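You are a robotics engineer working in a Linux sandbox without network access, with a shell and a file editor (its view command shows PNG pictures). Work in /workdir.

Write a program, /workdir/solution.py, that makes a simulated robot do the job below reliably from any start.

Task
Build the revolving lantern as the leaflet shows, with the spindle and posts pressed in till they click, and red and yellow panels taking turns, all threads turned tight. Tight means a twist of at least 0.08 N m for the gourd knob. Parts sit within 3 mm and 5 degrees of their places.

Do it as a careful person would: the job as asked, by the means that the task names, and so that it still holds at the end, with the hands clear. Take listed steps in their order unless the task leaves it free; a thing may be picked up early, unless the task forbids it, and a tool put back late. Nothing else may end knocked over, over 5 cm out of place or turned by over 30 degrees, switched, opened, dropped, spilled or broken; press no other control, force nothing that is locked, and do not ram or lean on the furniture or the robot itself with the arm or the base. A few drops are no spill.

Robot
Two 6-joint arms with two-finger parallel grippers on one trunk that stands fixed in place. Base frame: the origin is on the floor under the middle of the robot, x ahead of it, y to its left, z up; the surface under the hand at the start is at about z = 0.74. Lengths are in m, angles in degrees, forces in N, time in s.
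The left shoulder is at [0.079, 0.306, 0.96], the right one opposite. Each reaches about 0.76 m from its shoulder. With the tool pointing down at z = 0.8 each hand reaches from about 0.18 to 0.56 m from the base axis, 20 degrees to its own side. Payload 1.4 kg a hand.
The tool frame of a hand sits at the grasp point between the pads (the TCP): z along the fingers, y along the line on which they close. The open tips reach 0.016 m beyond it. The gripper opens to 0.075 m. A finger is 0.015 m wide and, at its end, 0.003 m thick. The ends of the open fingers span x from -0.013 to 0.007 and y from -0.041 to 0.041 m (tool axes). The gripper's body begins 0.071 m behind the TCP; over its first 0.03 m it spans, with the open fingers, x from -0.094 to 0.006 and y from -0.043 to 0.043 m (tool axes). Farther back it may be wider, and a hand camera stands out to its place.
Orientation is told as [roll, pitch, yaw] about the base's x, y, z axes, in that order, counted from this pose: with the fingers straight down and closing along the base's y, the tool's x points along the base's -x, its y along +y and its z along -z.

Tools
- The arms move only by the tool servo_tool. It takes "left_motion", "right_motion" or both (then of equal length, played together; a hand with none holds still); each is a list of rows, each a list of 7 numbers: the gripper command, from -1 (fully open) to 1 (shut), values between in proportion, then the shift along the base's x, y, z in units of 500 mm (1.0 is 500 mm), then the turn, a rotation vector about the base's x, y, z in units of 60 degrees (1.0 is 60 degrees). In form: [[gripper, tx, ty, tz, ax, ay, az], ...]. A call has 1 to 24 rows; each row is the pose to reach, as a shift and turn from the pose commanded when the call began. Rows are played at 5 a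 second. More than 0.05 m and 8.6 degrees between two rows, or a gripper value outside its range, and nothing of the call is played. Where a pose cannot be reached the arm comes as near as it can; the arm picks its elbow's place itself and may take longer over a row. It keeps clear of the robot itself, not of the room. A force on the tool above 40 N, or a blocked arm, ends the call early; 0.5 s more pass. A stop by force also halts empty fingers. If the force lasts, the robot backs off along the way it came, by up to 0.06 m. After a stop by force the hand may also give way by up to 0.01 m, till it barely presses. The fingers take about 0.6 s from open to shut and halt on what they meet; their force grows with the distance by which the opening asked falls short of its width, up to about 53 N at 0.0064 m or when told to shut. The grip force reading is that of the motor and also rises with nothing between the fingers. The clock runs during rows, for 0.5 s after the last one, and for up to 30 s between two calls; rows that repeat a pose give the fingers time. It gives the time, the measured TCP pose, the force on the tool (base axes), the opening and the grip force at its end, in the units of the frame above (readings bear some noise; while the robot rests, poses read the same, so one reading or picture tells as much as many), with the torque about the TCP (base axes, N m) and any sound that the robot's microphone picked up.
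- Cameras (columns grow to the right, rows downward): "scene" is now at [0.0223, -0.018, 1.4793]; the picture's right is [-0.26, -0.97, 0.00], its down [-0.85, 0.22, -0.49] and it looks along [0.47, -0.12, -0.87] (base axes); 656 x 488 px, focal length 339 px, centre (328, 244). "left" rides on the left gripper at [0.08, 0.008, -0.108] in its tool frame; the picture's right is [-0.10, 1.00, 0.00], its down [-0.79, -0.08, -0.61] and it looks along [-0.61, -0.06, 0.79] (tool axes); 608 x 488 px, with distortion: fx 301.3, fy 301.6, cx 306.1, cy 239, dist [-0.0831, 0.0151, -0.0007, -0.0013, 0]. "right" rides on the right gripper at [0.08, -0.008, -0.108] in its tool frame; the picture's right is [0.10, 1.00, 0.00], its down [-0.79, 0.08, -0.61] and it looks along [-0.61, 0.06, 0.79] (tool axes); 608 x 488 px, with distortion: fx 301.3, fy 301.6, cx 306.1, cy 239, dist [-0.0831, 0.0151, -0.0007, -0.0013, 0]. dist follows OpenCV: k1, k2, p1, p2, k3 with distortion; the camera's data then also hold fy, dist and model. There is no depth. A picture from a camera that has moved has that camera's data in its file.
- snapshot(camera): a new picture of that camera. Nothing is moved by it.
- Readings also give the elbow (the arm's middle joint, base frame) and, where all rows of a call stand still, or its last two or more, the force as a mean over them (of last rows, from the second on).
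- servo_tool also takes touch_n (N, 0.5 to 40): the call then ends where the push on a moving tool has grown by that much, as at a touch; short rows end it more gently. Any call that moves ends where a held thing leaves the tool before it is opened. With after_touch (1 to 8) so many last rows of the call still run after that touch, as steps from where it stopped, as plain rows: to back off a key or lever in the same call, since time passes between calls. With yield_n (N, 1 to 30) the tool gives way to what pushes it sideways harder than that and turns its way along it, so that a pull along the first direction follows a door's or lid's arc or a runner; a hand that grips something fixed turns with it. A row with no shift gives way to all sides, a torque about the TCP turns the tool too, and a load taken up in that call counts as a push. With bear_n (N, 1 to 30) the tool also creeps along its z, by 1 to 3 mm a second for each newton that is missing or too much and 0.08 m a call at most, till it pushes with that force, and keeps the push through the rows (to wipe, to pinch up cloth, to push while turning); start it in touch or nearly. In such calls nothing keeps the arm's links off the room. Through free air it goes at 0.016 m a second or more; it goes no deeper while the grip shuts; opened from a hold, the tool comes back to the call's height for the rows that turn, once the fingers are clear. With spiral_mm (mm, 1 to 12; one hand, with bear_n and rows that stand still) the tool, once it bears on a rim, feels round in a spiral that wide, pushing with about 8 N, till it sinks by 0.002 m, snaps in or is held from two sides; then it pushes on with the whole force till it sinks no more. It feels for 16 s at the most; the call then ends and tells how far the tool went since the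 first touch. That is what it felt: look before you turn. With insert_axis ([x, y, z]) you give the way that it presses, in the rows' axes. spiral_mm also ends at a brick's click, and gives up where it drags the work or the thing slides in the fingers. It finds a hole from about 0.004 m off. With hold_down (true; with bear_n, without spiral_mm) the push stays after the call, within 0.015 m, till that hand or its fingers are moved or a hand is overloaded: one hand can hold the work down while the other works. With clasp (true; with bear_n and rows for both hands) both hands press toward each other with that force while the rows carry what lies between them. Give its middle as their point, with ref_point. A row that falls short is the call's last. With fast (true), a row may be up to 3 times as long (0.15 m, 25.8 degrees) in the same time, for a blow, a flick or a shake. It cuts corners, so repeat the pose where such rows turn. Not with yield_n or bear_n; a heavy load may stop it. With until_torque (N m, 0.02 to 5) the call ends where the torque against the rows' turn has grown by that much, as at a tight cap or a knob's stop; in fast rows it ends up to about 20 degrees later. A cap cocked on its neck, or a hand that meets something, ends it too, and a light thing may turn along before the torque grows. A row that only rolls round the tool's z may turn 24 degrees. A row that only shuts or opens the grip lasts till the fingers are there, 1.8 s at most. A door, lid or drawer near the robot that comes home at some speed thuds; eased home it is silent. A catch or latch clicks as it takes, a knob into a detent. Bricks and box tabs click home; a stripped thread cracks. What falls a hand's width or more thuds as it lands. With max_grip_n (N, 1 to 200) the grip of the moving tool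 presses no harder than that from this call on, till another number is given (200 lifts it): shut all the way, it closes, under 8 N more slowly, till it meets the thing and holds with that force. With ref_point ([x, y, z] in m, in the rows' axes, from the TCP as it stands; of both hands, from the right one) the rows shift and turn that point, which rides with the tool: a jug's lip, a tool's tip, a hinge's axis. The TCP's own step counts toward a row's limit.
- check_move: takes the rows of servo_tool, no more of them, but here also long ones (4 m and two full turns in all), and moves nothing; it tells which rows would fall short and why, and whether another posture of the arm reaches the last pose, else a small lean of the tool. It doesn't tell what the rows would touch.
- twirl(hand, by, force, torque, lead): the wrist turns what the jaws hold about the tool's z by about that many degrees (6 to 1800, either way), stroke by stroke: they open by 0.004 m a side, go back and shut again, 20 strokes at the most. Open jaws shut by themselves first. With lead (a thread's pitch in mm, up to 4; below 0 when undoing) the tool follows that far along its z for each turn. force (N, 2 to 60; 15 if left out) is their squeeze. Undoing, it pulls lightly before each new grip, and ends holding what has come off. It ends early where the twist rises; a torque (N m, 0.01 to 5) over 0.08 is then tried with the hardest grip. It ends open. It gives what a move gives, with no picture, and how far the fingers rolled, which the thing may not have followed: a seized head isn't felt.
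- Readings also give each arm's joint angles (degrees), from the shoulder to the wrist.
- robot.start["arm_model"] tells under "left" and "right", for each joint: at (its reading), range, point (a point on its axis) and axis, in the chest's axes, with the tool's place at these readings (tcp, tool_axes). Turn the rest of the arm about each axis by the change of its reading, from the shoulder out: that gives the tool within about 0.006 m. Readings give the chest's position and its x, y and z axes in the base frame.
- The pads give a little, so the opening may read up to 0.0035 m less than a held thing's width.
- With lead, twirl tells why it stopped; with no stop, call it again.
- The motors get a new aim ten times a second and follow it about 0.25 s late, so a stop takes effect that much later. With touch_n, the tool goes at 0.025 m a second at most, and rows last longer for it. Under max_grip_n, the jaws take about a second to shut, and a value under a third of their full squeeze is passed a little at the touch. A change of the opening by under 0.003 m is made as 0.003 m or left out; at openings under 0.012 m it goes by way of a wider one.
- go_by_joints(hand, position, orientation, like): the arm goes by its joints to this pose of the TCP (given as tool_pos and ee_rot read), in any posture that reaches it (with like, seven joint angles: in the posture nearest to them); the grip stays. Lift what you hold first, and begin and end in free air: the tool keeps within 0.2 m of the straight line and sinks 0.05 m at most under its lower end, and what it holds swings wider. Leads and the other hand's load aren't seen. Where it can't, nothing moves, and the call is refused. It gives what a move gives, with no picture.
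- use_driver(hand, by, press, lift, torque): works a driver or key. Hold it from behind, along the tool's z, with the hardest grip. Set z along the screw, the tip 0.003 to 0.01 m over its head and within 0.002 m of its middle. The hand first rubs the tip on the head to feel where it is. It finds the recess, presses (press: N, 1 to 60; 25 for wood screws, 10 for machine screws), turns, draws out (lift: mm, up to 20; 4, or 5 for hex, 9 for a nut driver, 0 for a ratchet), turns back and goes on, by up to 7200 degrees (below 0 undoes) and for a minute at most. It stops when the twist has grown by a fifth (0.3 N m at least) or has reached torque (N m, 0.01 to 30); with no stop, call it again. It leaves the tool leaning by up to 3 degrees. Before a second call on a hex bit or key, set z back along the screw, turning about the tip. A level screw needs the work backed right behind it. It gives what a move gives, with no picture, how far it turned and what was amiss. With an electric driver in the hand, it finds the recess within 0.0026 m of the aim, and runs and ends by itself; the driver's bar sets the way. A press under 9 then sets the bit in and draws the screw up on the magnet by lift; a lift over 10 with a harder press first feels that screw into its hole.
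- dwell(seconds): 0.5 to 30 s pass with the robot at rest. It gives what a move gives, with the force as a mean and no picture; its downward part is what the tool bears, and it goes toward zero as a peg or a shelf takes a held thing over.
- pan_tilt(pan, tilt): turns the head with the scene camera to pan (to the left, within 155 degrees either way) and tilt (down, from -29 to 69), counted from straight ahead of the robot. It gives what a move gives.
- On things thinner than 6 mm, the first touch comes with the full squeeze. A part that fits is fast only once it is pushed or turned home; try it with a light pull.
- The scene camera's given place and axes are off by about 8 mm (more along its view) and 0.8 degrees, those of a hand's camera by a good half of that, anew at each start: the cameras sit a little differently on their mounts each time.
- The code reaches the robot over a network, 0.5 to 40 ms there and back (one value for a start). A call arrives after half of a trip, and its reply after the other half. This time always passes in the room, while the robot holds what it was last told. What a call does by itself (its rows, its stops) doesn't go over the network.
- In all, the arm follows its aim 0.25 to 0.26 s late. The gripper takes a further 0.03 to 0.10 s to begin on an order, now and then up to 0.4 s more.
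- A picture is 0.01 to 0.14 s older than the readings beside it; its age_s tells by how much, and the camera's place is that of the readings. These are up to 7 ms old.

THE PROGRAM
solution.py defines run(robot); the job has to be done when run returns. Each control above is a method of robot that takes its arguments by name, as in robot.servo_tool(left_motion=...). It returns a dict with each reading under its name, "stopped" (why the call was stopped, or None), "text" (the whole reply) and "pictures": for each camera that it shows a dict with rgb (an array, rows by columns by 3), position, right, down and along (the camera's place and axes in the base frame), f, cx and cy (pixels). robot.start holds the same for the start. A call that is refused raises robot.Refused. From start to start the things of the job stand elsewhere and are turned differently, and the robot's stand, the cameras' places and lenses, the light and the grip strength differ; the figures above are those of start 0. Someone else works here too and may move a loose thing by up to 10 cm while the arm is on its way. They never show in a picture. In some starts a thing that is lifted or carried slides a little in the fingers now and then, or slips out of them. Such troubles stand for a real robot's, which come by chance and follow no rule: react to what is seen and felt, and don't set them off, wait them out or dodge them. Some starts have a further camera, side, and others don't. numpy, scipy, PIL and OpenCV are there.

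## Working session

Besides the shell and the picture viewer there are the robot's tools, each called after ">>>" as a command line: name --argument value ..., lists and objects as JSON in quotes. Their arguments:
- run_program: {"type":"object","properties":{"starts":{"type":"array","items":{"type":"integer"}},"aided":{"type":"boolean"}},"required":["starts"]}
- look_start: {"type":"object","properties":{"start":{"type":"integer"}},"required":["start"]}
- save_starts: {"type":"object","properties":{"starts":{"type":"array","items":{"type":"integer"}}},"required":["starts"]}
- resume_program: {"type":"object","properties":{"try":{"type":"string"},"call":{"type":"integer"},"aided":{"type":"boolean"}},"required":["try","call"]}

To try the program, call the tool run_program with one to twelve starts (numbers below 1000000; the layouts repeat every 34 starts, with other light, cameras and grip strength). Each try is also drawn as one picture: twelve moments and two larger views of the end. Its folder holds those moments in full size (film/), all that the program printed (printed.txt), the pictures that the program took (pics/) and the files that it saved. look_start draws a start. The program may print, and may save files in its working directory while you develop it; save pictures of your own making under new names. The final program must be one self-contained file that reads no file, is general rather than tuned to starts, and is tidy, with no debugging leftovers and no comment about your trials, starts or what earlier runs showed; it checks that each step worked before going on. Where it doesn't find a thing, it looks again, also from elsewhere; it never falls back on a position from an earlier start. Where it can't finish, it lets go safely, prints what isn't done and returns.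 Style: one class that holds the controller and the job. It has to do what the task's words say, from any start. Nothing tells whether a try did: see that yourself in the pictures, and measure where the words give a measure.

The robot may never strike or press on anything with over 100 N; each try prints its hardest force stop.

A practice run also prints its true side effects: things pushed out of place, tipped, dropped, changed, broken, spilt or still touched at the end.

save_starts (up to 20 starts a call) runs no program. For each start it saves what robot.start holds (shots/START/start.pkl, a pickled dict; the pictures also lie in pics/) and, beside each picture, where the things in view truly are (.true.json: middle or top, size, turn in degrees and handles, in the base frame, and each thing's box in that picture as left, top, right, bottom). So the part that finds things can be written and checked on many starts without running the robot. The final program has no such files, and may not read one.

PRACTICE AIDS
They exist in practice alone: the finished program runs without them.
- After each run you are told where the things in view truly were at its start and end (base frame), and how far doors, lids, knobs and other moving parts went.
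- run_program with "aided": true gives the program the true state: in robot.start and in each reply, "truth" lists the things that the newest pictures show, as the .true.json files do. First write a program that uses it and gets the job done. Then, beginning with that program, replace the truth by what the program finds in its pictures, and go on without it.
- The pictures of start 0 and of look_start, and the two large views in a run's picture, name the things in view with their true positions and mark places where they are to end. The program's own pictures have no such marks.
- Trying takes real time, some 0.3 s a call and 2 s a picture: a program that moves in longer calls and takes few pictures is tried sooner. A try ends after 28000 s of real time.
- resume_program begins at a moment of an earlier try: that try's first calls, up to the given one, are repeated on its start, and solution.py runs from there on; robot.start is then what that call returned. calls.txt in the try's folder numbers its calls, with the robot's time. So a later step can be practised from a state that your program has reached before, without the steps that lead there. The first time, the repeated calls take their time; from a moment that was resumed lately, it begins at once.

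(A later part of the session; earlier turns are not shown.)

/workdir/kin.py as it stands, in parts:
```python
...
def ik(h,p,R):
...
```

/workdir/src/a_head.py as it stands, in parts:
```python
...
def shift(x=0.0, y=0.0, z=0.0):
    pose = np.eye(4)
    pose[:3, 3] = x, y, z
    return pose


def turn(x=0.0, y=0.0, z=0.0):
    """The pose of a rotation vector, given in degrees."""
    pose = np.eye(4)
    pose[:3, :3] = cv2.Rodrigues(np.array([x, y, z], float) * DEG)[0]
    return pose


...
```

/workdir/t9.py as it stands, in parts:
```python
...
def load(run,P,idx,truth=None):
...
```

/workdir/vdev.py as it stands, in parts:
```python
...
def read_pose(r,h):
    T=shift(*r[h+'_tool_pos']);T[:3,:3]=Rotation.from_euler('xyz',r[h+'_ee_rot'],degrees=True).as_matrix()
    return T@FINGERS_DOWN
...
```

```bash
cd /workdir; cat kin.py; cat t8.py; cat t4.py; cat t9.py; cat t6.py | head -60; cat vdev.py; cat dev.py
```

```text
import numpy as np
from scipy.spatial.transform import Rotation as Rot
R0=np.diag([-1.,1,-1])
def Rz(a): c,s=np.cos(a),np.sin(a); return np.array([[c,-s,0],[s,c,0],[0,0,1]])
def Ry(a): c,s=np.cos(a),np.sin(a); return np.array([[c,0,s],[0,1,0],[-s,0,c]])
def Rx(a): c,s=np.cos(a),np.sin(a); return np.array([[1,0,0],[0,c,-s],[0,s,c]])
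LO=np.array([-148,-88,2,-88,2,-118.]);HI=np.array([173,118,175,88,178,118.])
def fk(h,q):
    s=1 if h=='left' else -1
    q=np.radians(q);R=Rz(-s*q[0]);p=np.array([.06,.3*s,.96])+R@[.02,0,0]
    R=R@Ry(q[1]);p=p+R@[0,0,.264]
    R=R@Ry(q[2]-np.pi/2);p=p+R@[.245,0,.06]
    R=R@Ry(q[3]-np.pi/2);p=p+R@[0,0,-.074]
    R=R@Rx(s*(q[4]-np.pi/2))@Rz(s*q[5]);p=p+R@[-.044,0,-.1663]
    return p,R@R0
def ik(h,p,R):
    s=1 if h=='left' else -1
    M=R@R0;w=np.array(p)-M@[-.044,0,-.1663]-[.06,.3*s,.96]
    a=np.arctan2(w[1],w[0]);M=Rz(-a)@M
    phi=np.arctan2(M[0,2],M[2,2]);b=-np.arcsin(M[1,2]);c=np.arctan2(M[1,0],M[1,1])
    x=np.hypot(w[0],w[1])-.02+.074*np.sin(phi);z=w[2]+.074*np.cos(phi)
    l1,l2=.264,np.hypot(.245,.06);cs=(x*x+z*z-l1*l1-l2*l2)/(2*l1*l2)
    if abs(cs)>1: return None
    e=np.arccos(cs);q2=np.arctan2(x,z)-np.arctan2(l2*np.sin(e),l1+l2*np.cos(e));q4=e+np.arctan2(.06,.245)
    return np.degrees([-s*a,q2,q4,phi-q2-q4+np.pi,s*b+np.pi/2,s*c])
def margin(h,p,R):
    q=ik(h,p,R)
    if q is None: return -99
    return min((q-LO).min(),(HI-q).min(),q[2]-25)
def tool(yaw,pitch=0,roll=0): return Rz(np.radians(yaw))@Ry(np.radians(pitch))@Rx(np.radians(roll))@R0
if __name__=='__main__':
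    for h in('left','right'):
        q=[20,30,80,50,70,40];print(ik(h,*fk(h,q)))
    print(fk('right',[-35.2,8.7,142.3,5.3,74.2,-32.0])[0],'0.3133, -0.4505, 0.8006')
    print(fk('left',[37.9,4.8,139.7,1.8,113.0,31.2])[0],'0.3495, 0.1301, 0.8411')
    print('max radial from J1 (margin 3deg)')
    for yaw in (0,30,60,90,110):
      for pit in (10,0,-10,-20,-30,-45):
        o=[]
        for z in (.75,.8,.86,.9,.94,.98,1.0,1.02,1.05):
            rs=[r for r in np.arange(.1,.8,.005) if margin('right',[.06+r,-.3,z],tool(yaw,pit))>3]
            o.append('%.2f-%.3f'%(rs[0],rs[-1]) if rs else '    -     ')
        print('yaw',yaw,'pit',pit,'\t',' '.join(o))
from vdev import *
import kin
D=pickle.load(open('cal.pkl','rb'))
def chain(h,q):
    s=SIDE[h];F=[shift(.06,.3*s,.92)]
    F.append(F[-1]@turn(z=-s*q[0])@shift(.02,0,.04))
    F.append(F[-1]@turn(y=q[1])@shift(0,0,.264))
    F.append(F[-1]@turn(y=q[2]-90)@shift(.245,0,.06))
    F.append(F[-1]@turn(y=q[3]-90)@shift(0,0,-.074))
    F.append(F[-1]@turn(x=s*(q[4]-90)))
    F.append(F[-1]@turn(z=s*q[5])@shift(-.044,0,-.1663)@FINGERS_DOWN)
    return F
def adj(T):
    R=T[:3,:3];p=T[:3,3];X=np.array([[0,-p[2],p[1]],[p[2],0,-p[0]],[-p[1],p[0],0]])
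    return np.block([[R,X@R],[np.zeros((3,3)),R]])
def feats(h,q,c):
    F=chain(h,q);A=[adj(inverse(F[-1])@f) for f in F]
    J=np.stack([A[i][:,k] for i,k in enumerate((5,4,4,4,3,5))],1)*DEG
    a=np.radians(q)
    b=a[1]+a[2]-np.pi/2;T=F[-1];r=np.array([np.hypot(*(f[:2,3]-F[0][:2,3])) for f in F])
    tau=np.array([0,(1.2*(r[2]-r[1])+2*(r[3]-r[1])+(r[6]+.04-r[3]))*9.8,(2*(r[3]-r[2])+(r[6]+.04-r[3]))*9.8,(r[6]+.04-r[3])*5,0,0])
    return np.hstack([J*2.5,J*np.sin(a)*c['s1'],J*np.cos(a)*c['s1'],J*np.sin(2*a)*c['s2'],J*np.cos(2*a)*c['s2'],J*tau*c['g'],
       *[x*spread(c['lp'],c['lr']) for x in A[1:6]],A[0]*spread(c['bp'],c['br']),A[6]*spread(c['tp'],c['tr'])])
def ev(c,show=False):
    ll=0;R=[]
    for run in('005_start1','005_start8'):
      for h in('left','right'):
        d=[x for x in D if x[0]==run and x[1]==h]
        A=np.vstack([feats(h,kin.ik(h,x[3][:3,3],x[3][:3,:3]),c) for x in d]);e=np.concatenate([to_twist(inverse(x[3])@x[4]) for x in d])
        K=A@A.T
        for i,x in enumerate(d): K[6*i:6*i+6,6*i:6*i+6]+=np.linalg.inv(x[5])*c['v']**2+np.diag(spread(c['np'],c['nr'])**2)
        Ki=np.linalg.inv(K);ll+=e@Ki@e+np.linalg.slogdet(K)[1]
        al=Ki@e;R.append([np.linalg.solve(Ki[6*i:6*i+6,6*i:6*i+6],al[6*i:6*i+6])/spread(1,1) for i in range(len(d))])
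        if show: print(run,h,np.sqrt((np.array(R[-1])**2).mean(0)).round(2))
    return ll
c=dict(s1=.5,s2=.3,g=.2,lp=.5,lr=.3,bp=2,br=.5,tp=1,tr=.3,v=1,np=.3,nr=.05)
best=ev(c)
for it in range(5):
    for k in c:
        for f in(2,.5) if it<3 else (1.3,.75):
            c2={**c,k:c[k]*f};l=ev(c2)
            if l<best: best,c=l,c2;break
print({k:round(v,3) for k,v in c.items()},best);ev(c,True)
from vdev import *
def mirror(o,s): return o if s>0 else (o*[1,-1])[::-1]
def fingers(P,w,hand='right'):
    S=[]
    secs=[(-62,P['a3'],P['b2'],P['i2'],P['t2']),(P['z2'],P['a2'],P['b2'],P['i2'],P['t2']),(P['z1'],P['a1'],P['b1'],P['i1'],P['t1']),(P['z0'],P['a0'],P['b0'],0,P['t0'])]
    for s in(1,-1):
        out=[mirror(rectangle(a,b,w*500+i,w*500+t),s) for z,a,b,i,t in secs]
        for k in range(3): S.append(solid('finger',out[k],secs[k][0],secs[k+1][0],out[k+1],traced=k>0))
    S.append(solid('finger',rectangle(-94,8,-46,46),-110,-60,traced=False))
    return S
P=dict(a3=-60,a2=-52,b2=5,i2=0,t2=25.5,z2=-50,z1=-10,a1=-25,b1=4,i1=0,t1=8.5,z0=16,a0=-9,b0=4,t0=3)
MOUNT={'left':from_twist(np.r_[np.array([79.8,8,-108])*MM,np.array([-28.44,-31.4,91.78])*DEG]),'right':from_twist(np.r_[np.array([79.8,-8,-108])*MM,np.array([-30.55,-27.73,81.12])*DEG])}
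if __name__=='__main__':
  groups={}
  def add(key,pic,h,w):
    if key not in groups: groups[key]=(frame(MOUNT[h].copy(),None,sigma=spread(4,.45)),[])
    groups[key][1].append((pic,w,h))
  for s in range(34):
    d=pickle.load(open(f'shots/{s}/start.pkl','rb'))
    for h in('left','right'): add((s,h),d['pictures'][h],h,.075)
  items=[];sc=[]
  for key,(eye,ps) in groups.items():
    pic,w,h=ps[0];v=make_view(pic,eye);b=frame(np.eye(4),solids=fingers(P,w));v.bodies=[b]
    COLOURS['table']=np.array([-.03,0,5.])
    fit([(v,[b])],[eye],search=40,reaches=(8,6,4,3));sc.append(b.seen)
    if b.seen>.3: items.append((v,b,[eye],[MOUNT[h]]))
  print(np.round(sc,2))
  keys=[k for k in P if k not in('a3','i2','i1')]
  for r in(5,3,2): P=shape_fit(lambda P:fingers(P,.075),P,keys,items,3,r)
  D=np.array([tw(inverse(p[0])@f[0].pose) for v,b,f,p in items]);print(D.mean(0),D.std(0))
  pickle.dump(P,open('finger.pkl','wb'))
  sheet([draw(v,[b],2,(90,200,570,420)) for v,b,_,_ in (items[3],items[10])],1)
from t6 import *
import t6
PB=dict(R=115,z0=1,h=17.7,rs=13.77,hs=31.7,Rs=90,wi=5.55,wo=5.75,hr=30.6,rb=10.9,hb=33)
def post(P):
    S=lathe('wood',[(P['pf'],P['pc']),(P['pt'],P['pc'])],6)+lathe('wood',[(0,5),(2,6.6),(P['pf'],6.6)],6)
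    for k in range(3):
        S.append(solid('wood',rectangle(-P['pr'],P['pr'],-P['pw'],P['pw']),P['pf'],P['pt']-3,place=turn(z=60*k)))
        S.append(solid('wood',rectangle(-P['pr'],P['pr'],-P['pw'],P['pw']),P['pt']-3,P['pt'],rectangle(-P['pr'],P['pr'],-.2,.2),place=turn(z=60*k)))
    S+=lathe('wood',[(P['pt'],P['pp']),(P['pz'],P['pp']),(P['pe'],P['pq'])],10)
    return S
def spindle(P):
    return lathe('wood',[(0,4.5),(2,P['sr']),(P['sh']-3,P['sr']),(P['sh'],P['sr']-3)],12)+lathe('steel',[(P['sh'],P['sn']),(122,P['sn']),(P['se'],.6)],8)
def prack(P): return [solid('rack',rectangle(-P['rx'],P['rx'],-P['ry'],P['ry']),0,P['rh'])]
def panel(P,c):
    T=turn(x=90)
    return [solid('wood',rectangle(-P['w'],P['w'],0,P['H']),-P['t'],P['t'],place=T),solid(c,rectangle(-P['w']+P['b'],P['w']-P['b'],P['b'],P['H']-P['b']),-P['t']-.05,P['t']+.05,place=T)]
def nrack(P): return [solid('rack',rectangle(-P['nx'],P['nx'],-P['ny'],P['ny']),0,P['nh'])]
def ring(P):
    S=lathe('steel',[(0,P['gR']),(P['gh'],P['gR'])],32)
    for k in range(3): S+=lathe('red',[(P['gh'],P['gr']),(P['gt'],P['gr'])],10,turn(z=120*k+P['ga'])@shift(P['gc']*MM))
    return S
def rotor(P): return lathe('drum',[(0,P['oR']),(P['oh'],P['oR'])],48)+lathe('wood',[(P['oh'],P['or']),(P['ot']-1,P['or']),(P['ot'],P['or']-1)],14)
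def crown(P):
    S=lathe('maroon',[(P['c0'],P['cr']),(P['ch']-1.5,P['cr']),(P['ch'],P['cr']-1.5)],20)+lathe('steel',[(P['ch'],P['cs']),(P['ct'],P['cs'])],8)
    for k in range(6):
        T=turn(z=60*k);a=90*np.cos(30*DEG)
        S+=lathe('gold',[(0,P['ce']),(P['cf'],P['ce'])],16,T@shift(.09))
        S.append(solid('maroon',rectangle(a-P['cw'],a+P['cw'],-36,36),P['cb0'],P['cb'],place=T@turn(z=30)))
        S.append(solid('maroon',rectangle(10,82,-P['cv'],P['cv']),P['ck0'],P['ck'],place=T))
    return S
P=dict(pf=14,pc=6,pt=142,pr=10.2,pw=1.3,pp=3.6,pz=148,pe=156,pq=1.2,sr=6,sh=90,sn=2,se=125,rx=17,ry=140,rh=20,
 w=39,H=124,t=1.5,b=6,nx=28,ny=125,nh=28,gR=28,gh=12,gr=4,gt=29,gc=20,ga=0,oR=52,oh=48,ot=77,c0=0,cr=14,ch=34,cs=3,ct=44,ce=11,cf=10,cw=5,cb0=0,cb=9,cv=4,ck0=0,ck=8)
P['or']=8
PF=pickle.load(open('finger2.pkl','rb'))
red=partial(panel,c='red');yel=partial(panel,c='yellow');bs=lambda P:base(PB)
def load(run,P,idx,truth=None):
    L=pickle.load(open(f'runs/{run}/log.pkl','rb'));out={}
    mounts={}
    for i in idx:
        l=L[i];h=l['cam'];T=read_pose(l['r'],h)
        if h not in mounts:
            eye=frame(MOUNT[h].copy(),None,sigma=spread([2.5,2.5,4.5],.45));v=make_view(l['pic'],eye);b=frame(np.eye(4),solids=fingers(PF,.0752));v.bodies=[b]
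            fit([(v,[b])],[eye],search=40,reaches=(8,6,4,3,2));mounts[h]=eye.pose
        tool=frame(T,solids=fingers(PF,l['r'][h+'_gripper_width']),sigma=spread(8,3));eye=frame(mounts[h],tool)
        v=make_view(l['pic'],eye);O={}
        def add(n,pose,make,sig=None): O[n]=(frame(pose,solids=make(P),sigma=sig),make)
        flat=spread([.3,.3,.01],[.01,.01,.3])
        add('base',shift(.36,-.05,TABLE)@turn(z=-90),bs);add('prack',shift(.465,.23,TABLE),prack);add('spindle',shift(.465,.11,.744),spindle,spread([.3,.3,.01],[1,1,.1]))
        for k in range(6): add(f'post{k}',shift(.465,.15+.04*k,.746),post,spread([.3,.3,.01],[.5,.5,3]))
        add('nrack',shift(.46,-.325,TABLE),nrack)
        for k,c in enumerate('rryyry'): add(f'panel{k}',shift(.46,-.22-.042*k,.748),red if c=='r' else yel,spread([.5,1,.01],[2,.05,1]))
        add('ring',shift(.35,-.508,TABLE)@turn(z=12),ring,flat);add('rotor',shift(.349,-.254,TABLE),rotor,flat);add('crown',shift(.275,.251,TABLE)@turn(z=-101),crown,flat)
        v.bodies=[tool]+[b for b,_ in O.values()]
        out[i]=(v,tool,O,T)
    return out
if __name__=='__main__':
    V=load('004_start5',P,[0,1,2,4,5,6,7,8,9,10,11,12,13,14,18,19,20,21,22,23,24,25,26,27]);items=[]
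    for i,(v,tool,O,T) in V.items():
        vis=[(b,m) for b,m in O.values() if (sample(v.valid,trace(v,b).pixels.reshape(-1,2)) if len(trace(v,b).pixels) else np.zeros(1)).sum()>25]
        fit([(v,[b for b,_ in vis])],[tool],search=40,reaches=(8,6,4))
        print(i,tw(inverse(T)@tool.pose),' '.join('%s %.1f'%(n,b.seen) for n,(b,_) in O.items() if hasattr(b,'seen') and n[-1] not in '12345'))
        fr=[b for b,_ in vis if b.sigma is not None]
        items.append(([(v,b,m) for b,m in vis],[tool]+fr,[T]+[b.pose.copy() for b in fr]))
    keys=[k for k in P if k not in('w','H','t','gR','oR','pe','se','pc','c0','cb0','ck0')]
    for r in(6,4): P=shape_fit2(P,keys,items,3,r,spacing=4)
    pickle.dump(P,open('parts.pkl','wb'))
    sheet([draw(V[i][0],[b for b,_ in V[i][2].values()],2,(100,0,560,330)) for i in (6,11,21,26)],2)
from t4 import *
import kin
from functools import partial
PF=pickle.load(open('finger2.pkl','rb'));MT=pickle.load(open('mounts.pkl','rb'))
def base(P):
    S=lathe('maroon',[(0,P['R']-P['c0']),(1.,P['R']),(P['h']-1,P['R']),(P['h'],P['R']-P['c'])],6) if 0 else [solid('maroon',polygon(P['R'],6),P['z0'],P['h'])]
    for k in range(6):
        T=turn(z=60*k)
        S.append(solid('gold',polygon(P['rs'],6,30),P['h'],P['hs'],place=T@shift(P['Rs']*MM)))
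        a=P['Rs']*np.cos(30*DEG)
        S.append(solid('maroon',rectangle(a-P['wi'],a+P['wo'],-35,35),P['h'],P['hr'],place=T@turn(z=30)))
    S+=lathe('gold',[(P['h'],P['rb']),(P['hb']-1.5,P['rb']),(P['hb'],P['rb']-1.5)])
    return S
P=dict(R=115,z0=0,h=17.5,rs=13.75,hs=31.4,Rs=90,wi=5.6,wo=5.8,hr=30.6,rb=11.2,hb=33)
if __name__=='__main__':
  items=[];meta=[]
  for run in('005_start1','005_start8'):
    L=pickle.load(open(f'runs/{run}/log.pkl','rb'))
    for l in L:
        h=l['cam']
        if h=='scene':continue
        T=read_pose(l['r'],h)
        tool=frame(T,solids=fingers(PF,l['r'][h+'_gripper_width']),sigma=spread(12,5));eye=frame(MT[run,h],tool)
        v=make_view(l['pic'],eye);b=frame(shift(.36,-.05,TABLE)@turn(z=-90),solids=base(P));v.bodies=[b,tool]
        fit([(v,[b])],[tool],search=55,reaches=(8,6,4))
        if b.seen>.4: items.append(([(v,b,base)],[tool],[T]));meta.append((run,h,l))
        else: print('miss',run,h,b.seen)
  for r in(2.5,1.5): P=shape_fit2(P,[k for k in P if k not in('Rs','hb')],items,3,r)
  out=[]
  for (S,f,p),(run,h,l) in zip(items,meta):
    v,b,_=S[0];found=fit([(v,[b])],f,reaches=(2,1.5));H=adjust(found,f,p,1.)
    out.append((run,h,np.array(l['r'][h+'_joint angles'])[[0,1,3,4,5,6]],p[0],f[0].pose,H,l['r'],l['cmd']))
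    if run[-1]=='1': print(h,out[-1][2],tw(inverse(p[0])@f[0].pose),round(b.seen,2))
  print((np.sqrt(np.diag(np.linalg.inv(H)))/spread(1,1)))
  pickle.dump(out,open('cal.pkl','wb'))
import glob,pickle,json,time
for f in ('a_head','c_vision'): exec(open(f'/workdir/src/{f}.py').read())
from PIL import Image,ImageDraw
np.set_printoptions(precision=3,suppress=True,linewidth=170)
def read_pose(r,h):
    T=shift(*r[h+'_tool_pos']);T[:3,:3]=Rotation.from_euler('xyz',r[h+'_ee_rot'],degrees=True).as_matrix()
    return T@FINGERS_DOWN
def tw(T): t=to_twist(T);return np.r_[t[:3]/MM,t[3:]/DEG].round(2)
def draw(view,bodies,s=2,box=None,rot=True,allb=False):
    im=cv2.resize(view.rgb.astype('u1'),None,fx=s,fy=s,interpolation=cv2.INTER_CUBIC)
    for b in bodies:
        e=trace(view,b,2.5)
        if not len(e.pixels): continue
        o,w=match(view,e,2)
        for p,oo,ww in zip(e.pixels,o,w):
            c=(0,255,0) if ww>.3 and abs(oo)<.7 else (255,255,0) if ww>.3 else (255,0,255)
            q=np.round((p+.5)*s-.5).astype(int)
            if 0<=q[0]<im.shape[1]-1 and 0<=q[1]<im.shape[0]-1: im[q[1]:q[1]+(s>2)+1,q[0]:q[0]+(s>2)+1]=c
    if box is not None:
        box=np.maximum(np.array(box),0).astype(int);im=im[box[1]*s:box[3]*s,box[0]*s:box[2]*s]
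    return im[::-1,::-1] if rot else im
def around(view,body,m=12):
    p=pixels_of(view,carry(placed(body),np.concatenate([s.corners for s in body.solids])))
    return np.r_[p.min(0)-m,p.max(0)+m]
def sheet(ims,cols=2,out='v/m.png'):
    h=max(i.shape[0] for i in ims);w=max(i.shape[1] for i in ims)
    M=np.zeros((h*((len(ims)+cols-1)//cols),w*cols,3),'u1')
    for k,i in enumerate(ims): M[k//cols*h:k//cols*h+i.shape[0],k%cols*w:k%cols*w+i.shape[1]]=i
    Image.fromarray(M).save(out)
def shape_fit(make,P,keys,items,iters=4,reach=2.5,prior=3.0):
    """items: list of (view, body, free frames, prior poses). body.solids=make(P) is rebuilt. Joint shape and pose refinement."""
    P=dict(P);P0=dict(P)
    for it in range(iters):
        S=make(P);dS=[]
        for k in keys:
            Q=dict(P);Q[k]+=.05;dS.append(make(Q))
        A=np.concatenate([s.corners[s.edges] for s in S if s.traced])
        dA=np.stack([(np.concatenate([s.corners[s.edges] for s in D if s.traced])-A)/.05 for D in dS],-1)
        H=np.eye(len(keys))/prior**2;g=np.array([(P0[k]-P[k])/prior**2 for k in keys]);res=[]
        for view,body,free,pri in items:
            body.solids=S
            for _ in range(2):
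                e=trace(view,body,3)
                if len(e.pixels)<5: break
                o,w=match(view,e,reach);goal=e.pixels+o[:,None]*e.normals
                adjust([(view,e,goal,w)],free,pri,reach/2.5)
            if len(e.pixels)<5: continue
            d=A[:,1]-A[:,0];L=(d*d).sum(1)+1e-14
            t=(((e.points[:,None]-A[:,0])*d).sum(2)/L).clip(0,1)
            j=np.linalg.norm(e.points[:,None]-A[:,0]-t[...,None]*d,axis=2).argmin(1);t=t[np.arange(len(j)),j][:,None,None]
            dP=dA[j,0]*(1-t)+dA[j,1]*t
            px,rows=edge_rows(view,e,free+[body]) if not any(f is body for f in free) else edge_rows(view,e,free)
            kb=[i for i,f in enumerate(free+[body]) if f is body][0]
            Js=np.einsum('ni,nik->nk',rows[:,6*kb:6*kb+3],dP);Jp=rows[:,:6*len(free)]
            miss=((goal-px)*e.normals).sum(1);w=w/(1+(miss/(reach/2.5))**2)**2/1.2**2
            st=np.concatenate([f.sigma for f in free])**-2.
            dr=np.concatenate([to_twist(inverse(p)@f.pose) for p,f in zip(pri,free)])
            Hpp=Jp.T@(Jp*w[:,None])+np.diag(st);Hps=Jp.T@(Js*w[:,None]);gp=Jp.T@(w*miss)-st*dr
            H+=Js.T@(Js*w[:,None])-Hps.T@np.linalg.solve(Hpp,Hps);g+=Js.T@(w*miss)-Hps.T@np.linalg.solve(Hpp,gp)
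            res.append(miss[w>.1])
        dx=np.linalg.solve(H,g)
        for k,x in zip(keys,dx): P[k]+=x
    sd=np.sqrt(np.diag(np.linalg.inv(H)));res=np.concatenate(res)
    print('rms %.3f n %d'%(res.std(),len(res)),' '.join('%s=%.2f(%.2f)'%(k,P[k],s) for k,s in zip(keys,sd)))
    S=make(P)
    for _,b,_,_ in items: b.solids=S
    return P
def shape_fit2(P,keys,items,iters=3,reach=2.5,prior=3.0,spacing=3):
    """items: (sights, free, priors); sights: (view, body, make)"""
    P=dict(P);P0=dict(P)
    for it in range(iters):
        cache={}
        def get(make):
            if make not in cache:
                S=make(P);ed=lambda S:np.concatenate([s.corners[s.edges] for s in S if s.traced]);A=ed(S)
                cache[make]=S,A,np.stack([(ed(make({**P,k:P[k]+.05}))-A)/.05 for k in keys],-1)
            return cache[make]
        H=np.eye(len(keys))/prior**2;g=np.array([(P0[k]-P[k])/prior**2 for k in keys]);res=[]
        for sights,free,pri in items:
            for view,body,make in sights: body.solids=get(make)[0]
            for _ in range(2):
                found=[];mk=[]
                for view,body,make in sights:
                    e=trace(view,body,spacing)
                    if len(e.pixels)<5: continue
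                    o,w=match(view,e,reach);found.append((view,e,e.pixels+o[:,None]*e.normals,w));mk.append(make)
                adjust(found,free,pri,reach/2.5)
            st=np.concatenate([f.sigma for f in free])**-2.
            dr=np.concatenate([to_twist(inverse(p)@f.pose) for p,f in zip(pri,free)])
            Hpp=np.diag(st);Hps=np.zeros((len(st),len(keys)));gp=-st*dr
            for (view,e,goal,w),make in zip(found,mk):
                S,A,dA=get(make)
                d=A[:,1]-A[:,0];L=(d*d).sum(1)+1e-14
                t=(((e.points[:,None]-A[:,0])*d).sum(2)/L).clip(0,1)
                j=np.linalg.norm(e.points[:,None]-A[:,0]-t[...,None]*d,axis=2).argmin(1);t=t[np.arange(len(j)),j][:,None,None]
                dP=dA[j,0]*(1-t)+dA[j,1]*t
                px,Jp=edge_rows(view,e,free)
                loose=frame(np.eye(4),e.body);e2=Record(**{**vars(e),'body':loose})
                Js=np.einsum('ni,nik->nk',edge_rows(view,e2,[loose])[1][:,:3],dP)
                miss=((goal-px)*e.normals).sum(1);w=w/(1+(miss/(reach/2.5))**2)**2/1.2**2
                Hpp+=Jp.T@(Jp*w[:,None]);Hps+=Jp.T@(Js*w[:,None]);gp+=Jp.T@(w*miss)
                H+=Js.T@(Js*w[:,None]);g+=Js.T@(w*miss);res.append(miss[w>.1])
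            H-=Hps.T@np.linalg.solve(Hpp,Hps);g-=Hps.T@np.linalg.solve(Hpp,gp)
        for k,x in zip(keys,np.linalg.solve(H,g)): P[k]+=x
    sd=np.sqrt(np.diag(np.linalg.inv(H)));res=np.concatenate(res)
    print('rms %.3f n %d'%(res.std(),len(res)),' '.join('%s=%.2f(%.2f)'%(k,P[k],s) for k,s in zip(keys,sd)))
    for sights,_,_ in items:
        for v,b,make in sights: b.solids=make(P)
    return P
import numpy as np, pickle, time
from scipy.spatial.transform import Rotation as Rot
R0=np.diag([-1.,1,-1])
def E(*a): return Rot.from_euler('xyz',a,degrees=True).as_matrix()@R0
def rot(r,h): return E(*r[h+'_ee_rot'])
np.set_printoptions(precision=4,suppress=True,linewidth=160)
class Dev:
    def __init__(s,robot):
        s.robot=robot; r=s.r=robot.start
        s.cmd={h:[np.array(r[h+'_tool_pos']),rot(r,h)] for h in('left','right')}
        s.g={'left':-1,'right':-1}; s.log=[]
    def show(s,h,tag=''):
        r=s.r
        print(tag,'t',r['t'],h,'p',r[h+'_tool_pos'],'e',r[h+'_ee_rot'],'F',r[h+'_ft_force'],'w',r[h+'_gripper_width'],'q',r[h+'_joint angles'],r['stopped'],[ (k,v) for k,v in r.items() if not k.startswith(('left_','right_','chest','head')) and k not in('t','text','stopped','truth','pictures') and 'allow' not in k])
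    def go(s,h,p,R,g=None,step=0.04,hold=0,quiet=False,**k):
        if g is not None: s.g[h]=g
        p0,Ra=s.cmd[h]
        d=np.array(p)-p0; rv=Rot.from_matrix(R@Ra.T).as_rotvec()
        n=int(max(1,np.ceil(np.linalg.norm(d)/step),np.ceil(np.degrees(np.linalg.norm(rv))/7.5)))
        rows=[[s.g[h],*(d*i/n/0.5),*(np.degrees(rv)*i/n/60)] for i in range(1,n+1)]
        rows+= [rows[-1]]*hold
        s.r=s.robot.servo_tool(**{h+'_motion':rows},**k)
        s.cmd[h]=[np.array(p,float),R]
        if not quiet: s.show(h)
        return s.r
    def snap(s,c,tag=''):
        x=s.robot.snapshot(camera=c)
        s.log.append(dict(cam=c,tag=tag,pic=x['pictures'][c],truth=x.get('truth'),r={k:v for k,v in s.r.items() if k not in('pictures','truth','text')}))
        return x
    def save(s): pickle.dump(s.log,open('log.pkl','wb'))
```

View /workdir/start0/pics/000_scene.png

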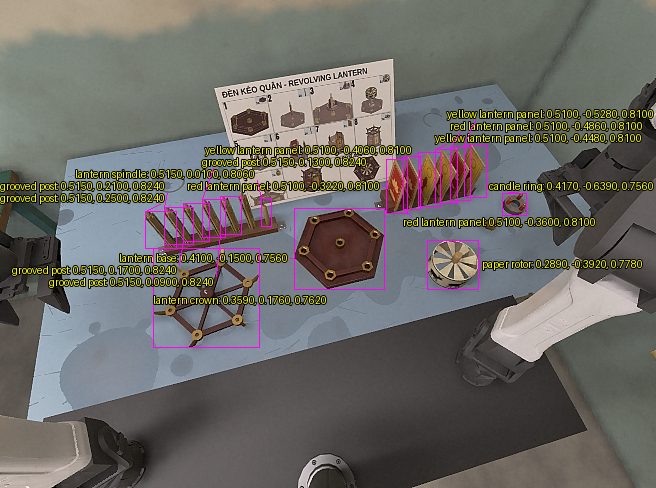

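```bash
cd /workdir; ls runs/004_start5 runs/004_start5/pics | head -60; cat lm.py; cat solution.py; ls shots/0 shots/0/pics; cat shots/0/pics/*scene.true.json | head -80; python -c "
import pickle
print(pickle.load(open('parts.pkl','rb')));print(pickle.load(open('finger2.pkl','rb')))"; cat runs/005_start1/printed.txt | tail -30
```

```text
runs/004_start5:
calls.txt
film
film.png
log.pkl
pics
printed.txt
solution.py

runs/004_start5/pics:
000_left.json
000_left.png
000_right.json
000_right.png
000_scene.json
000_scene.png
002_right.json
002_right.png
004_right.json
004_right.png
007_right.json
007_right.png
009_right.json
009_right.png
011_right.json
011_right.png
013_right.json
013_right.png
016_right.json
016_right.png
018_right.json
018_right.png
020_right.json
020_right.png
022_right.json
022_right.png
025_right.json
025_right.png
027_right.json
027_right.png
029_right.json
029_right.png
031_right.json
031_right.png
034_right.json
034_right.png
036_right.json
036_right.png
038_right.json
038_right.png
041_right.json
041_right.png
043_left.json
043_left.png
045_left.json
045_left.png
047_left.json
047_left.png
050_left.json
050_left.png
import sys,pickle
from PIL import Image, ImageDraw
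def lm(run,idx,out='v/m.png',cols=3,scale=1.0,crop=None):
    L=pickle.load(open(f'{run}/log.pkl','rb'))
    ims=[]
    for i in idx:
        im=Image.fromarray(L[i]['pic']['rgb'])
        if L[i]['cam'] in('left','right'): im=im.rotate(180)
        if crop: im=im.crop(crop)
        im=im.resize((int(im.width*scale),int(im.height*scale)),Image.LANCZOS)
        ImageDraw.Draw(im).text((3,3),f"{i} {L[i]['tag']}",fill=(255,255,0))
        ims.append(im)
    w=max(i.width for i in ims);h=max(i.height for i in ims)
    M=Image.new('RGB',(w*cols,h*((len(ims)+cols-1)//cols)))
    for k,i in enumerate(ims): M.paste(i,(k%cols*w,k//cols*h))
    M.save(out)
if __name__=='__main__':
    lm(sys.argv[1],eval(sys.argv[2]),cols=int(sys.argv[3]) if len(sys.argv)>3 else 3,scale=float(sys.argv[4]) if len(sys.argv)>4 else 1,crop=eval(sys.argv[5]) if len(sys.argv)>5 else None)
import sys; sys.path.insert(0,'/workdir')
from dev import *
import kin
def run(robot):
    d=Dev(robot); rng=np.random.default_rng(1)
    B=[t for t in robot.start['truth'] if t['name']=='lantern base'][0]['centre']
    home={'left':[.28,.43,.97],'right':[.24,-.49,.99]}
    d.go('right',home['right'],E(0,0,0),quiet=True)
    for h in('right','left'):
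        s=1 if h=='left' else -1
        az=np.degrees(np.arctan2(B[1]-.3*s,B[0]-.06))
        n=0
        d.go(h,[.3,.12*s,.98],kin.tool(az,-20),quiet=True)
        while n<16:
            p=np.array([B[0]+rng.uniform(-.1,.1),B[1]+rng.uniform(-.08,.08),rng.uniform(.93,1.03)])
            R=kin.tool(az+rng.uniform(-70,70),rng.uniform(-35,0),rng.uniform(-5,5))
            c=p+R@[.08,0,-.108];a=R@[-.61,0,.79];r=np.array(B)-c;r/=np.linalg.norm(r);rt=R.T@r
            if not(-32<np.degrees(np.arctan2(rt[0],rt[2]))<-8 and abs(rt[1])<.2): continue
            p0,Ra=d.cmd[h];rv=Rot.from_matrix(R@Ra.T).as_rotvec()
            if min(kin.margin(h,p0+(p-p0)*t,Rot.from_rotvec(rv*t).as_matrix()@Ra) for t in np.linspace(0,1,8))<3: continue
            n+=1
            d.go(h,p,R,g=[-1,-1,-.3,.3,1][n%5],hold=3,quiet=True);d.snap(h,'cal');d.log[-1]['cmd']=d.cmd[h]
        p=np.array([B[0],B[1],.92]);R=kin.tool(az,-25);p[:2]+=.05*R[:2,0]*-1
        d.go(h,p+[0,0,.05],R,g=-1,quiet=True);d.go(h,p,R,quiet=True);d.snap(h,'step');d.log[-1]['cmd']=d.cmd[h]
        d.snap('scene','scene')
        if h=='right':
          for ax in range(3):
            for st in (1,1,1,1,1,1,-1,-1,-1,-1,-1,-1,-1,-1):
                p=p.copy();p[ax]+=st*.001
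                d.go(h,p,R,quiet=True)
                print(ax,st,((np.array(d.r[h+'_tool_pos'])-p)*1000).round(1),np.degrees(Rot.from_matrix(rot(d.r,h)@R.T).as_rotvec()).round(2),d.r[h+'_ft_force'])
        d.go(h,p+[0,0,.06],R,quiet=True)
        d.go(h,home[h],E(0,0,0),quiet=True)
    d.save()
shots/0:
pics
start.pkl

shots/0/pics:
000_left.json
000_left.png
000_left.true.json
000_right.json
000_right.png
000_right.true.json
000_scene.json
000_scene.png
000_scene.true.json
{"time_s": 0.0, "things": [{"name": "lantern base", "centre": [0.41, -0.15, 0.756], "size": [0.232, 0.201, 0.033], "yaw": -90.0, "tilt": 0, "foot_top_z": [0.74, 0.773], "box": [294, 208, 384, 289]}, {"name": "candle ring", "centre": [0.417, -0.639, 0.756], "size": [0.056, 0.056, 0.032], "yaw": -79.0, "tilt": 0, "foot_top_z": [0.74, 0.772], "box": [502, 193, 526, 215]}, {"name": "paper rotor", "centre": [0.289, -0.392, 0.778], "size": [0.104, 0.104, 0.077], "yaw": -13.0, "tilt": 0, "foot_top_z": [0.74, 0.817], "box": [427, 240, 478, 289]}, {"name": "red lantern panel", "centre": [0.51, -0.322, 0.81], "size": [0.078, 0.003, 0.124], "yaw": 0.0, "tilt": 2, "foot_top_z": [0.748, 0.872], "box": [386, 159, 407, 213]}, {"name": "yellow lantern panel", "centre": [0.51, -0.406, 0.81], "size": [0.078, 0.003, 0.124], "yaw": 0.0, "tilt": 2, "foot_top_z": [0.748, 0.872], "box": [418, 152, 440, 206]}, {"name": "red lantern panel", "centre": [0.51, -0.36, 0.81], "size": [0.078, 0.003, 0.124], "yaw": 0.0, "tilt": 2, "foot_top_z": [0.748, 0.872], "box": [403, 156, 420, 209]}, {"name": "yellow lantern panel", "centre": [0.51, -0.448, 0.81], "size": [0.078, 0.003, 0.124], "yaw": 0.0, "tilt": 2, "foot_top_z": [0.748, 0.872], "box": [435, 149, 457, 203]}, {"name": "red lantern panel", "centre": [0.51, -0.486, 0.81], "size":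 [0.078, 0.003, 0.124], "yaw": 0.0, "tilt": 2, "foot_top_z": [0.748, 0.872], "box": [450, 147, 470, 200]}, {"name": "yellow lantern panel", "centre": [0.51, -0.528, 0.81], "size": [0.078, 0.003, 0.124], "yaw": 0.0, "tilt": 2, "foot_top_z": [0.748, 0.872], "box": [464, 144, 486, 197]}, {"name": "lantern crown", "centre": [0.359, 0.176, 0.762], "size": [0.24, 0.211, 0.044], "yaw": -82.0, "tilt": 0, "foot_top_z": [0.74, 0.784], "box": [153, 248, 259, 347]}, {"name": "lantern spindle", "centre": [0.515, 0.01, 0.806], "size": [0.012, 0.012, 0.125], "yaw": -90.0, "tilt": 0, "foot_top_z": [0.744, 0.869], "box": [261, 198, 271, 226]}, {"name": "grooved post", "centre": [0.515, 0.25, 0.824], "size": [0.018, 0.021, 0.156], "yaw": -90.0, "tilt": 0, "foot_top_z": [0.746, 0.902], "box": [145, 211, 176, 248]}, {"name": "grooved post", "centre": [0.515, 0.21, 0.824], "size": [0.018, 0.021, 0.156], "yaw": -90.0, "tilt": 0, "foot_top_z": [0.746, 0.902], "box": [164, 207, 193, 244]}, {"name": "grooved post", "centre": [0.515, 0.17, 0.824], "size": [0.018, 0.021, 0.156], "yaw": -90.0, "tilt": 0, "foot_top_z": [0.746, 0.902], "box": [183, 203, 209, 241]}, {"name": "grooved post", "centre": [0.515, 0.13, 0.824], "size": [0.018, 0.021, 0.156], "yaw": -90.0, "tilt": 0, "foot_top_z": [0.746, 0.902], "box": [202, 199, 225, 237]}, {"name": "grooved post", "centre": [0.515, 0.09, 0.824], "size": [0.018, 0.021, 0.156], "yaw": -90.0, "tilt": 0, "foot_top_z": [0.746, 0.902], "box": [220, 196, 241, 234]}]}{'pf': np.float64(12.368772410025832), 'pc': 6, 'pt': np.float64(141.21209460557213), 'pr': np.float64(9.657094650400689), 'pw': np.float64(1.398237121288529), 'pp': np.float64(3.784201840210071), 'pz': np.float64(149.03733092179866), 'pe': 156, 'pq': np.float64(0.9849872283405151), 'sr': np.float64(5.8975969676061295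), 'sh': np.float64(92.98585374286586), 'sn': np.float64(2.16483265046077), 'se': 125, 'rx': np.float64(18.214558970618132), 'ry': np.float64(139.83344923090445), 'rh': np.float64(19.10520547050233), 'w': 39, 'H': 124, 't': 1.5, 'b': np.float64(7.817659864073516), 'nx': np.float64(29.895411405457207), 'ny': np.float64(124.78946436277889), 'nh': np.float64(26.967645327892814), 'gR': 28, 'gh': np.float64(13.944697223973712), 'gr': np.float64(4.303952038850266), 'gt': np.float64(31.268949012173202), 'gc': np.float64(19.01018279966637), 'ga': np.float64(3.689185586982397), 'oR': 52, 'oh': np.float64(49.337411877460355), 'ot': np.float64(77.40316938632277), 'c0': 0, 'cr': np.float64(14.878305779610649), 'ch': np.float64(32.709814561577836), 'cs': np.float64(2.8823624588707024), 'ct': np.float64(41.473370529687195), 'ce': np.float64(11.562005779950644), 'cf': np.float64(9.173282920190053), 'cw': np.float64(5.8559764448435745), 'cb0': 0, 'cb': np.float64(8.823497782211984), 'cv': np.float64(3.807624898834514), 'ck0': 0, 'ck': np.float64(7.968672888742642), 'or': np.float64(8.361906978381494)}
{'a3': -60, 'a2': np.float64(-74.26798640761784), 'b2': np.float64(7.326765234565836), 'i2': np.float64(5.173203151551342), 't2': np.float64(22.136905580145793), 'z2': np.float64(-52.032518225400416), 'z1': np.float64(-9.30445994486813), 'a1': np.float64(-24.24748922206875), 'b1': np.float64(4.713485985959035), 'i1': np.float64(-0.23133795112449515), 't1': np.float64(7.332579284460088), 'z0': np.float64(15.474625508256082), 'a0': np.float64(-6.790504539833575), 'b0': np.float64(5.148957680931417), 't0': np.float64(2.8954131191858985)}
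0 -1 [ 0.4 -0.8 -2.4] [-0.26  0.31  0.09] [0.9, 1.2, 0.6]
0 -1 [ 1.3 -0.7 -2.5] [-0.26  0.31  0.19] [1.7, 1.0, -0.1]
1 1 [-0.4 -0.6 -2.4] [-0.19  0.37  0.24] [0.2, -0.9, -0.2]
1 1 [-0.9 -1.1 -2.3] [-0.19  0.37  0.24] [-0.1, -0.5, -0.9]
1 1 [-0.5 -0.8 -1.1] [-0.06  0.21  0.24] [-1.9, -1.2, -1.0]
1 1 [-0.8 -1.  -0.6] [0.08 0.19 0.18] [-1.1, -1.0, -0.2]
1 1 [ 0.2 -0.5  0.4] [0.2  0.04 0.18] [-2.5, -3.1, -1.7]
1 1 [0.4 0.2 1.3] [ 0.27 -0.04  0.18] [0.5, 1.5, 0.0]
1 -1 [0.6 0.8 1.3] [ 0.27 -0.04  0.18] [-0.4, 0.2, -0.4]
1 -1 [0.7 1.  0.6] [0.14 0.12 0.08] [0.9, 1.1, -0.1]
1 -1 [ 0.1  0.8 -0.4] [0.01 0.27 0.08] [0.2, 0.9, 1.2]
1 -1 [-0.8  0.7 -1.1] [-0.05  0.35  0.08] [2.0, 2.0, -1.0]
1 -1 [-0.8  1.5 -1.4] [-0.05  0.35  0.08] [1.3, 0.9, 0.4]
1 -1 [-1.3  1.4 -2.1] [-0.12  0.42  0.08] [0.5, 1.8, 0.4]
1 -1 [-0.8  1.2 -1.9] [-0.19  0.37  0.04] [1.5, 1.8, 0.1]
1 -1 [-1.   1.3 -2.2] [-0.19  0.37 -0.06] [1.5, 0.9, -2.2]
2 1 [-1.   1.4 -2.8] [-0.12  0.29 -0.06] [0.8, 1.4, -0.9]
2 1 [-1.5  1.  -4.1] [-0.25  0.44 -0.06] [-0.3, 0.3, -0.3]
2 1 [-1.2  1.1 -3.9] [-0.25  0.44 -0.06] [-0.4, 0.3, -0.3]
2 1 [-1.4  0.8 -3.3] [-0.19  0.37 -0.06] [-3.3, -2.0, -2.1]
2 1 [-1.2  1.  -3.4] [-0.12  0.29 -0.06] [-1.5, 0.0, -0.7]
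2 1 [-1.6  0.4 -3.7] [-0.19  0.37 -0.06] [-0.9, -0.6, -0.7]
2 -1 [-1.3  0.1 -2.8] [-0.25  0.44  0.04] [-0.9, -0.3, -1.0]
2 -1 [-1.3  1.3 -1.6] [-0.19  0.37  0.04] [0.4, 0.5, 1.4]
2 -1 [-0.8  0.8 -0.4] [-0.12  0.29  0.04] [0.2, -0.4, -0.3]
2 -1 [-0.6  0.9  0. ] [-0.06  0.21  0.04] [0.7, -0.7, 0.0]
2 -1 [-0.3  1.2  0.8] [0.01 0.13 0.04] [1.2, 0.6, -0.3]
2 -1 [-0.9  0.4 -0.9] [-0.12  0.29 -0.06] [-4.0, -2.1, -2.7]
2 -1 [-0.7  0.9  0.2] [-0.06  0.21  0.04] [0.7, 1.4, 1.0]
2 -1 [-0.3  1.1  1.3] [0.07 0.06 0.04] [0.8, 0.5, -0.2]
```

```bash
cd /workdir; python - <<'E'
import pickle
for r in ('003_start0','004_start5'):
    try:
        L=pickle.load(open(f'runs/{r}/log.pkl','rb'))
        print(r,[(i,l['cam'],l['tag']) for i,l in enumerate(L)])
    except Exception as e: print(e)
E
ls v | head -50; python lm.py runs/004_start5 "[6,11,13,21,24,26]" 3 0.8
```

```text
[Errno 2] No such file or directory: 'runs/003_start0/log.pkl'
004_start5 [(0, 'right', ''), (1, 'right', ''), (2, 'right', ''), (3, 'right', ''), (4, 'right', ''), (5, 'right', ''), (6, 'right', ''), (7, 'right', ''), (8, 'right', ''), (9, 'right', ''), (10, 'right', ''), (11, 'right', ''), (12, 'right', ''), (13, 'right', ''), (14, 'right', ''), (15, 'right', ''), (16, 'right', ''), (17, 'right', ''), (18, 'left', ''), (19, 'left', ''), (20, 'left', ''), (21, 'left', ''), (22, 'left', ''), (23, 'left', ''), (24, 'left', ''), (25, 'left', ''), (26, 'left', ''), (27, 'left', '')]
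m.png
m1.png
```

View /workdir/v/m.png

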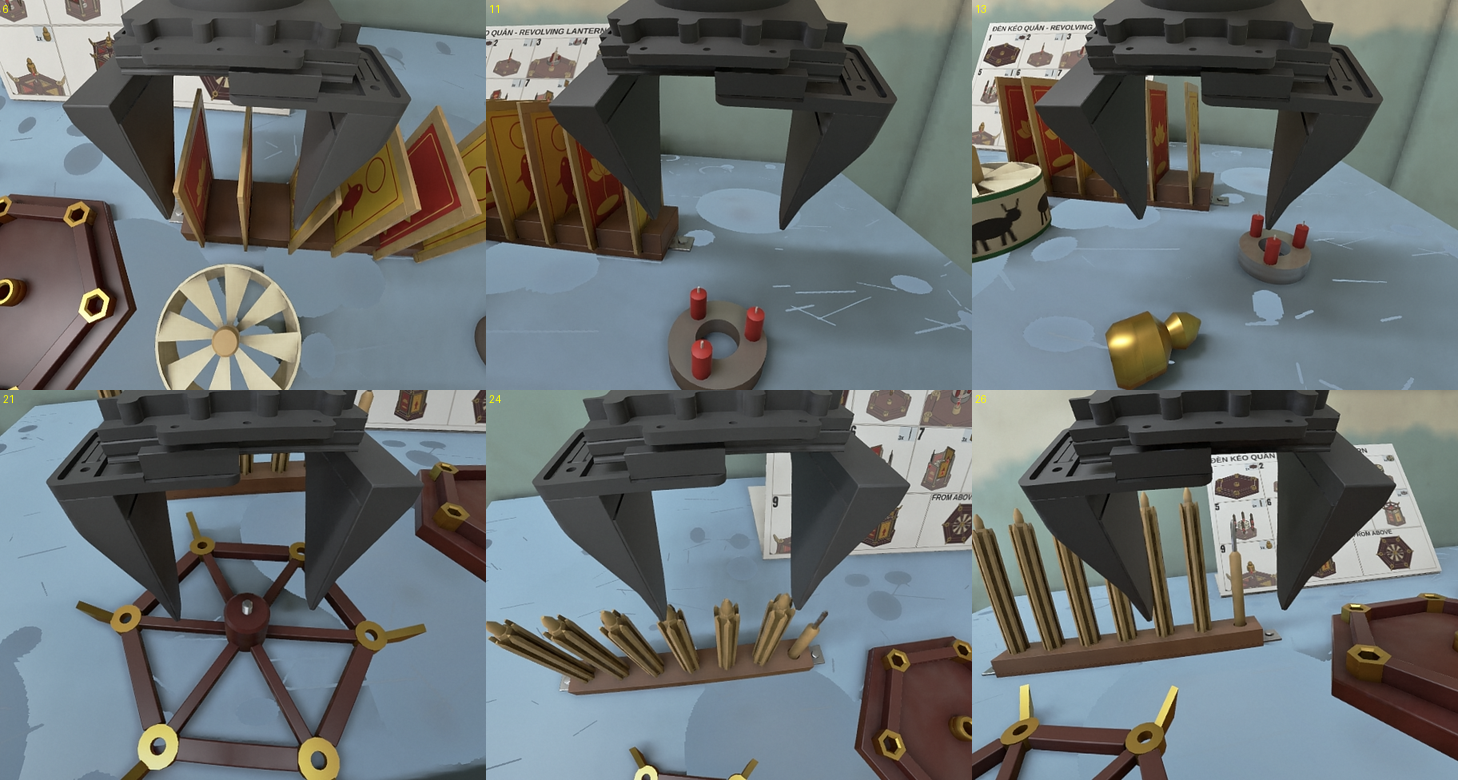

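```bash
cd /workdir; cat > t11.py <<'E'
from vdev import *
import kin
def chain(h,q):
    s=SIDE[h];F=[shift(.06,.3*s,.92)]
    F.append(F[-1]@turn(z=-s*q[0])@shift(.02,0,.04))
    F.append(F[-1]@turn(y=q[1])@shift(0,0,.264))
    F.append(F[-1]@turn(y=q[2]-90)@shift(.245,0,.06))
    F.append(F[-1]@turn(y=q[3]-90)@shift(0,0,-.074))
    F.append(F[-1]@turn(x=s*(q[4]-90)))
    F.append(F[-1]@turn(z=s*q[5])@shift(-.044,0,-.1663)@FINGERS_DOWN)
    return F
def jac(h,q):
    T=chain(h,q)[-1];J=[]
    for k in range(6):
        d=np.zeros(6);d[k]=.01;U=chain(h,q+d)[-1]
        J.append(np.r_[U[:3,3]-T[:3,3],Rotation.from_matrix(U[:3,:3]@T[:3,:3].T).as_rotvec()]/(.01*DEG))
    return np.array(J).T
for run in('005_start1','005_start8'):
  L=pickle.load(open(f'runs/{run}/log.pkl','rb'))
  for h in('right','left'):
    D=[];Tq=[];S=[];prev=None
    for l in L:
        if l['cam']!=h or 'cmd' not in l: continue
        T=read_pose(l['r'],h);q=kin.ik(h,T[:3,3],T[:3,:3]);qc=kin.ik(h,*l['cmd'])
        tau=jac(h,q).T@np.r_[l['r'][h+'_ft_force'],l['r'][h+'_moment']]
        if prev is not None: D.append(qc-q);Tq.append(tau);S.append(np.sign(qc-prev))
        prev=qc
    D,Tq,S=map(np.array,(D,Tq,S))
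    print(run,h,'mean',D.mean(0).round(2),'band',(D*S).mean(0).round(2),'resid',(D-S*(D*S).mean(0)).std(0).round(2))
    print('  k',np.array([np.polyfit(D[:,k]*DEG,-Tq[:,k],1)[0] for k in range(6)]).round(1),'corr',np.array([np.corrcoef(D[:,k],-Tq[:,k])[0,1] for k in range(6)]).round(2), 'fric',(-Tq*S).mean(0))
print(l['r'].keys())
E
python t11.py; sed -n 1,14p runs/005_start1/printed.txt; sed -n 1,12p runs/005_start1/calls.txt | cut -c1-200
```

```text
005_start1 right mean [-0.05  0.01 -0.06  0.08  0.   -0.07] band [0.07 0.15 0.2  0.09 0.09 0.14] resid [0.11 0.11 0.16 0.2  0.12 0.16]
  k [  5.8 -20.   73.5  -7.5  -6.5   0.7] corr [ 0.07 -0.23  0.71 -0.12 -0.19  0.07] fric [ 0.04  -0.012  0.367 -0.193 -0.     0.012]
005_start1 left mean [-0.02  0.11 -0.32  0.2   0.01 -0.01] band [0.09 0.23 0.13 0.1  0.06 0.23] resid [0.09 0.31 0.37 0.29 0.12 0.12]
  k [ 32.5 -29.4  38.5 -27.3  -6.5   0.2] corr [ 0.47 -0.7   0.46 -0.33 -0.29  0.02] fric [ 0.107 -0.051  0.171 -0.244 -0.003  0.012]
005_start8 right mean [-0.09 -0.04  0.01  0.02 -0.05 -0.06] band [0.06 0.17 0.12 0.07 0.05 0.12] resid [0.18 0.24 0.26 0.14 0.13 0.18]
  k [ 11.7  13.4  32.9 -42.6 -17.7   1.9] corr [ 0.19  0.29  0.34 -0.38 -0.42  0.14] fric [ 0.072  0.064  0.216 -0.134 -0.021  0.029]
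005_start8 left mean [-0.01  0.16 -0.3   0.17  0.01  0.01] band [0.1  0.3  0.27 0.12 0.12 0.18] resid [0.08 0.36 0.48 0.23 0.16 0.16]
  k [ 23.8  -9.5  34.1 -59.3   2.4   2.8] corr [ 0.32 -0.34  0.5  -0.49  0.12  0.27] fric [ 0.021 -0.057  0.185 -0.379 -0.004  0.002]
dict_keys(['stopped', 't', 'left_tool_pos', 'left_ee_rot', 'left_ft_force', 'left_moment', 'left_gripper_width', 'left_gripper_force', 'left_joint angles', 'left_elbow', 'right_tool_pos', 'right_ee_rot', 'right_ft_force', 'right_moment', 'right_gripper_width', 'right_gripper_force', 'right_joint angles', 'right_elbow', "left joints allow a turn about the tool's z of", 'chest position', 'chest axes', 'head pan, tilt'])
0 1 [-0.5  1.   2. ] [ 0.13 -0.15  0.09] [-0.5, -0.3, 0.5]
0 1 [-1.2  1.2  1.2] [ 0.13 -0.15  0.09] [-1.4, -1.1, -1.7]
0 1 [-1.6  0.8  0.3] [ 0.    0.   -0.01] [-1.3, -1.3, -0.8]
0 1 [-1.   0.1  0.5] [-0.01 -0.13 -0.05] [-2.5, -1.0, -1.0]
0 1 [-0.6 -0.3  0.3] [-0.01 -0.13 -0.05] [-1.3, -0.9, -0.7]
0 1 [-0.9  0.4  0.7] [-0.01 -0.13 -0.05] [-2.4, -1.9, -0.6]
0 -1 [-0.1  0.6  0.6] [-0.01 -0.13 -0.05] [0.1, 0.4, 0.3]
0 -1 [1.  0.3 0.9] [-0.01 -0.13 -0.05] [2.9, 3.3, 0.3]
0 -1 [-0.3 -0.  -1.2] [-0.2   0.1   0.05] [-2.0, -0.8, -1.4]
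0 -1 [ 0.4 -0.2 -1.4] [-0.2   0.1   0.05] [0.7, 1.4, 0.3]
0 -1 [ 0.4 -0.1 -1.4] [-0.26  0.17  0.05] [2.2, 0.8, 1.6]
0 -1 [ 1.5 -0.2 -1.4] [-0.26  0.17  0.05] [1.1, 0.8, 0.4]
0 -1 [ 0.4 -0.8 -2.4] [-0.26  0.31  0.09] [0.9, 1.2, 0.6]
0 -1 [ 1.3 -0.7 -2.5] [-0.26  0.31  0.19] [1.7, 1.0, -0.1]
1 0.8 s servo_tool
2 3.3 s servo_tool
3 5.2 s servo_tool
4 5.2 s snapshot
5 8.4 s servo_tool
6 8.4 s snapshot
7 12.3 s servo_tool
8 12.3 s snapshot
9 16.5 s servo_tool
10 16.5 s snapshot
11 18.2 s servo_tool
12 18.2 s snapshot
```

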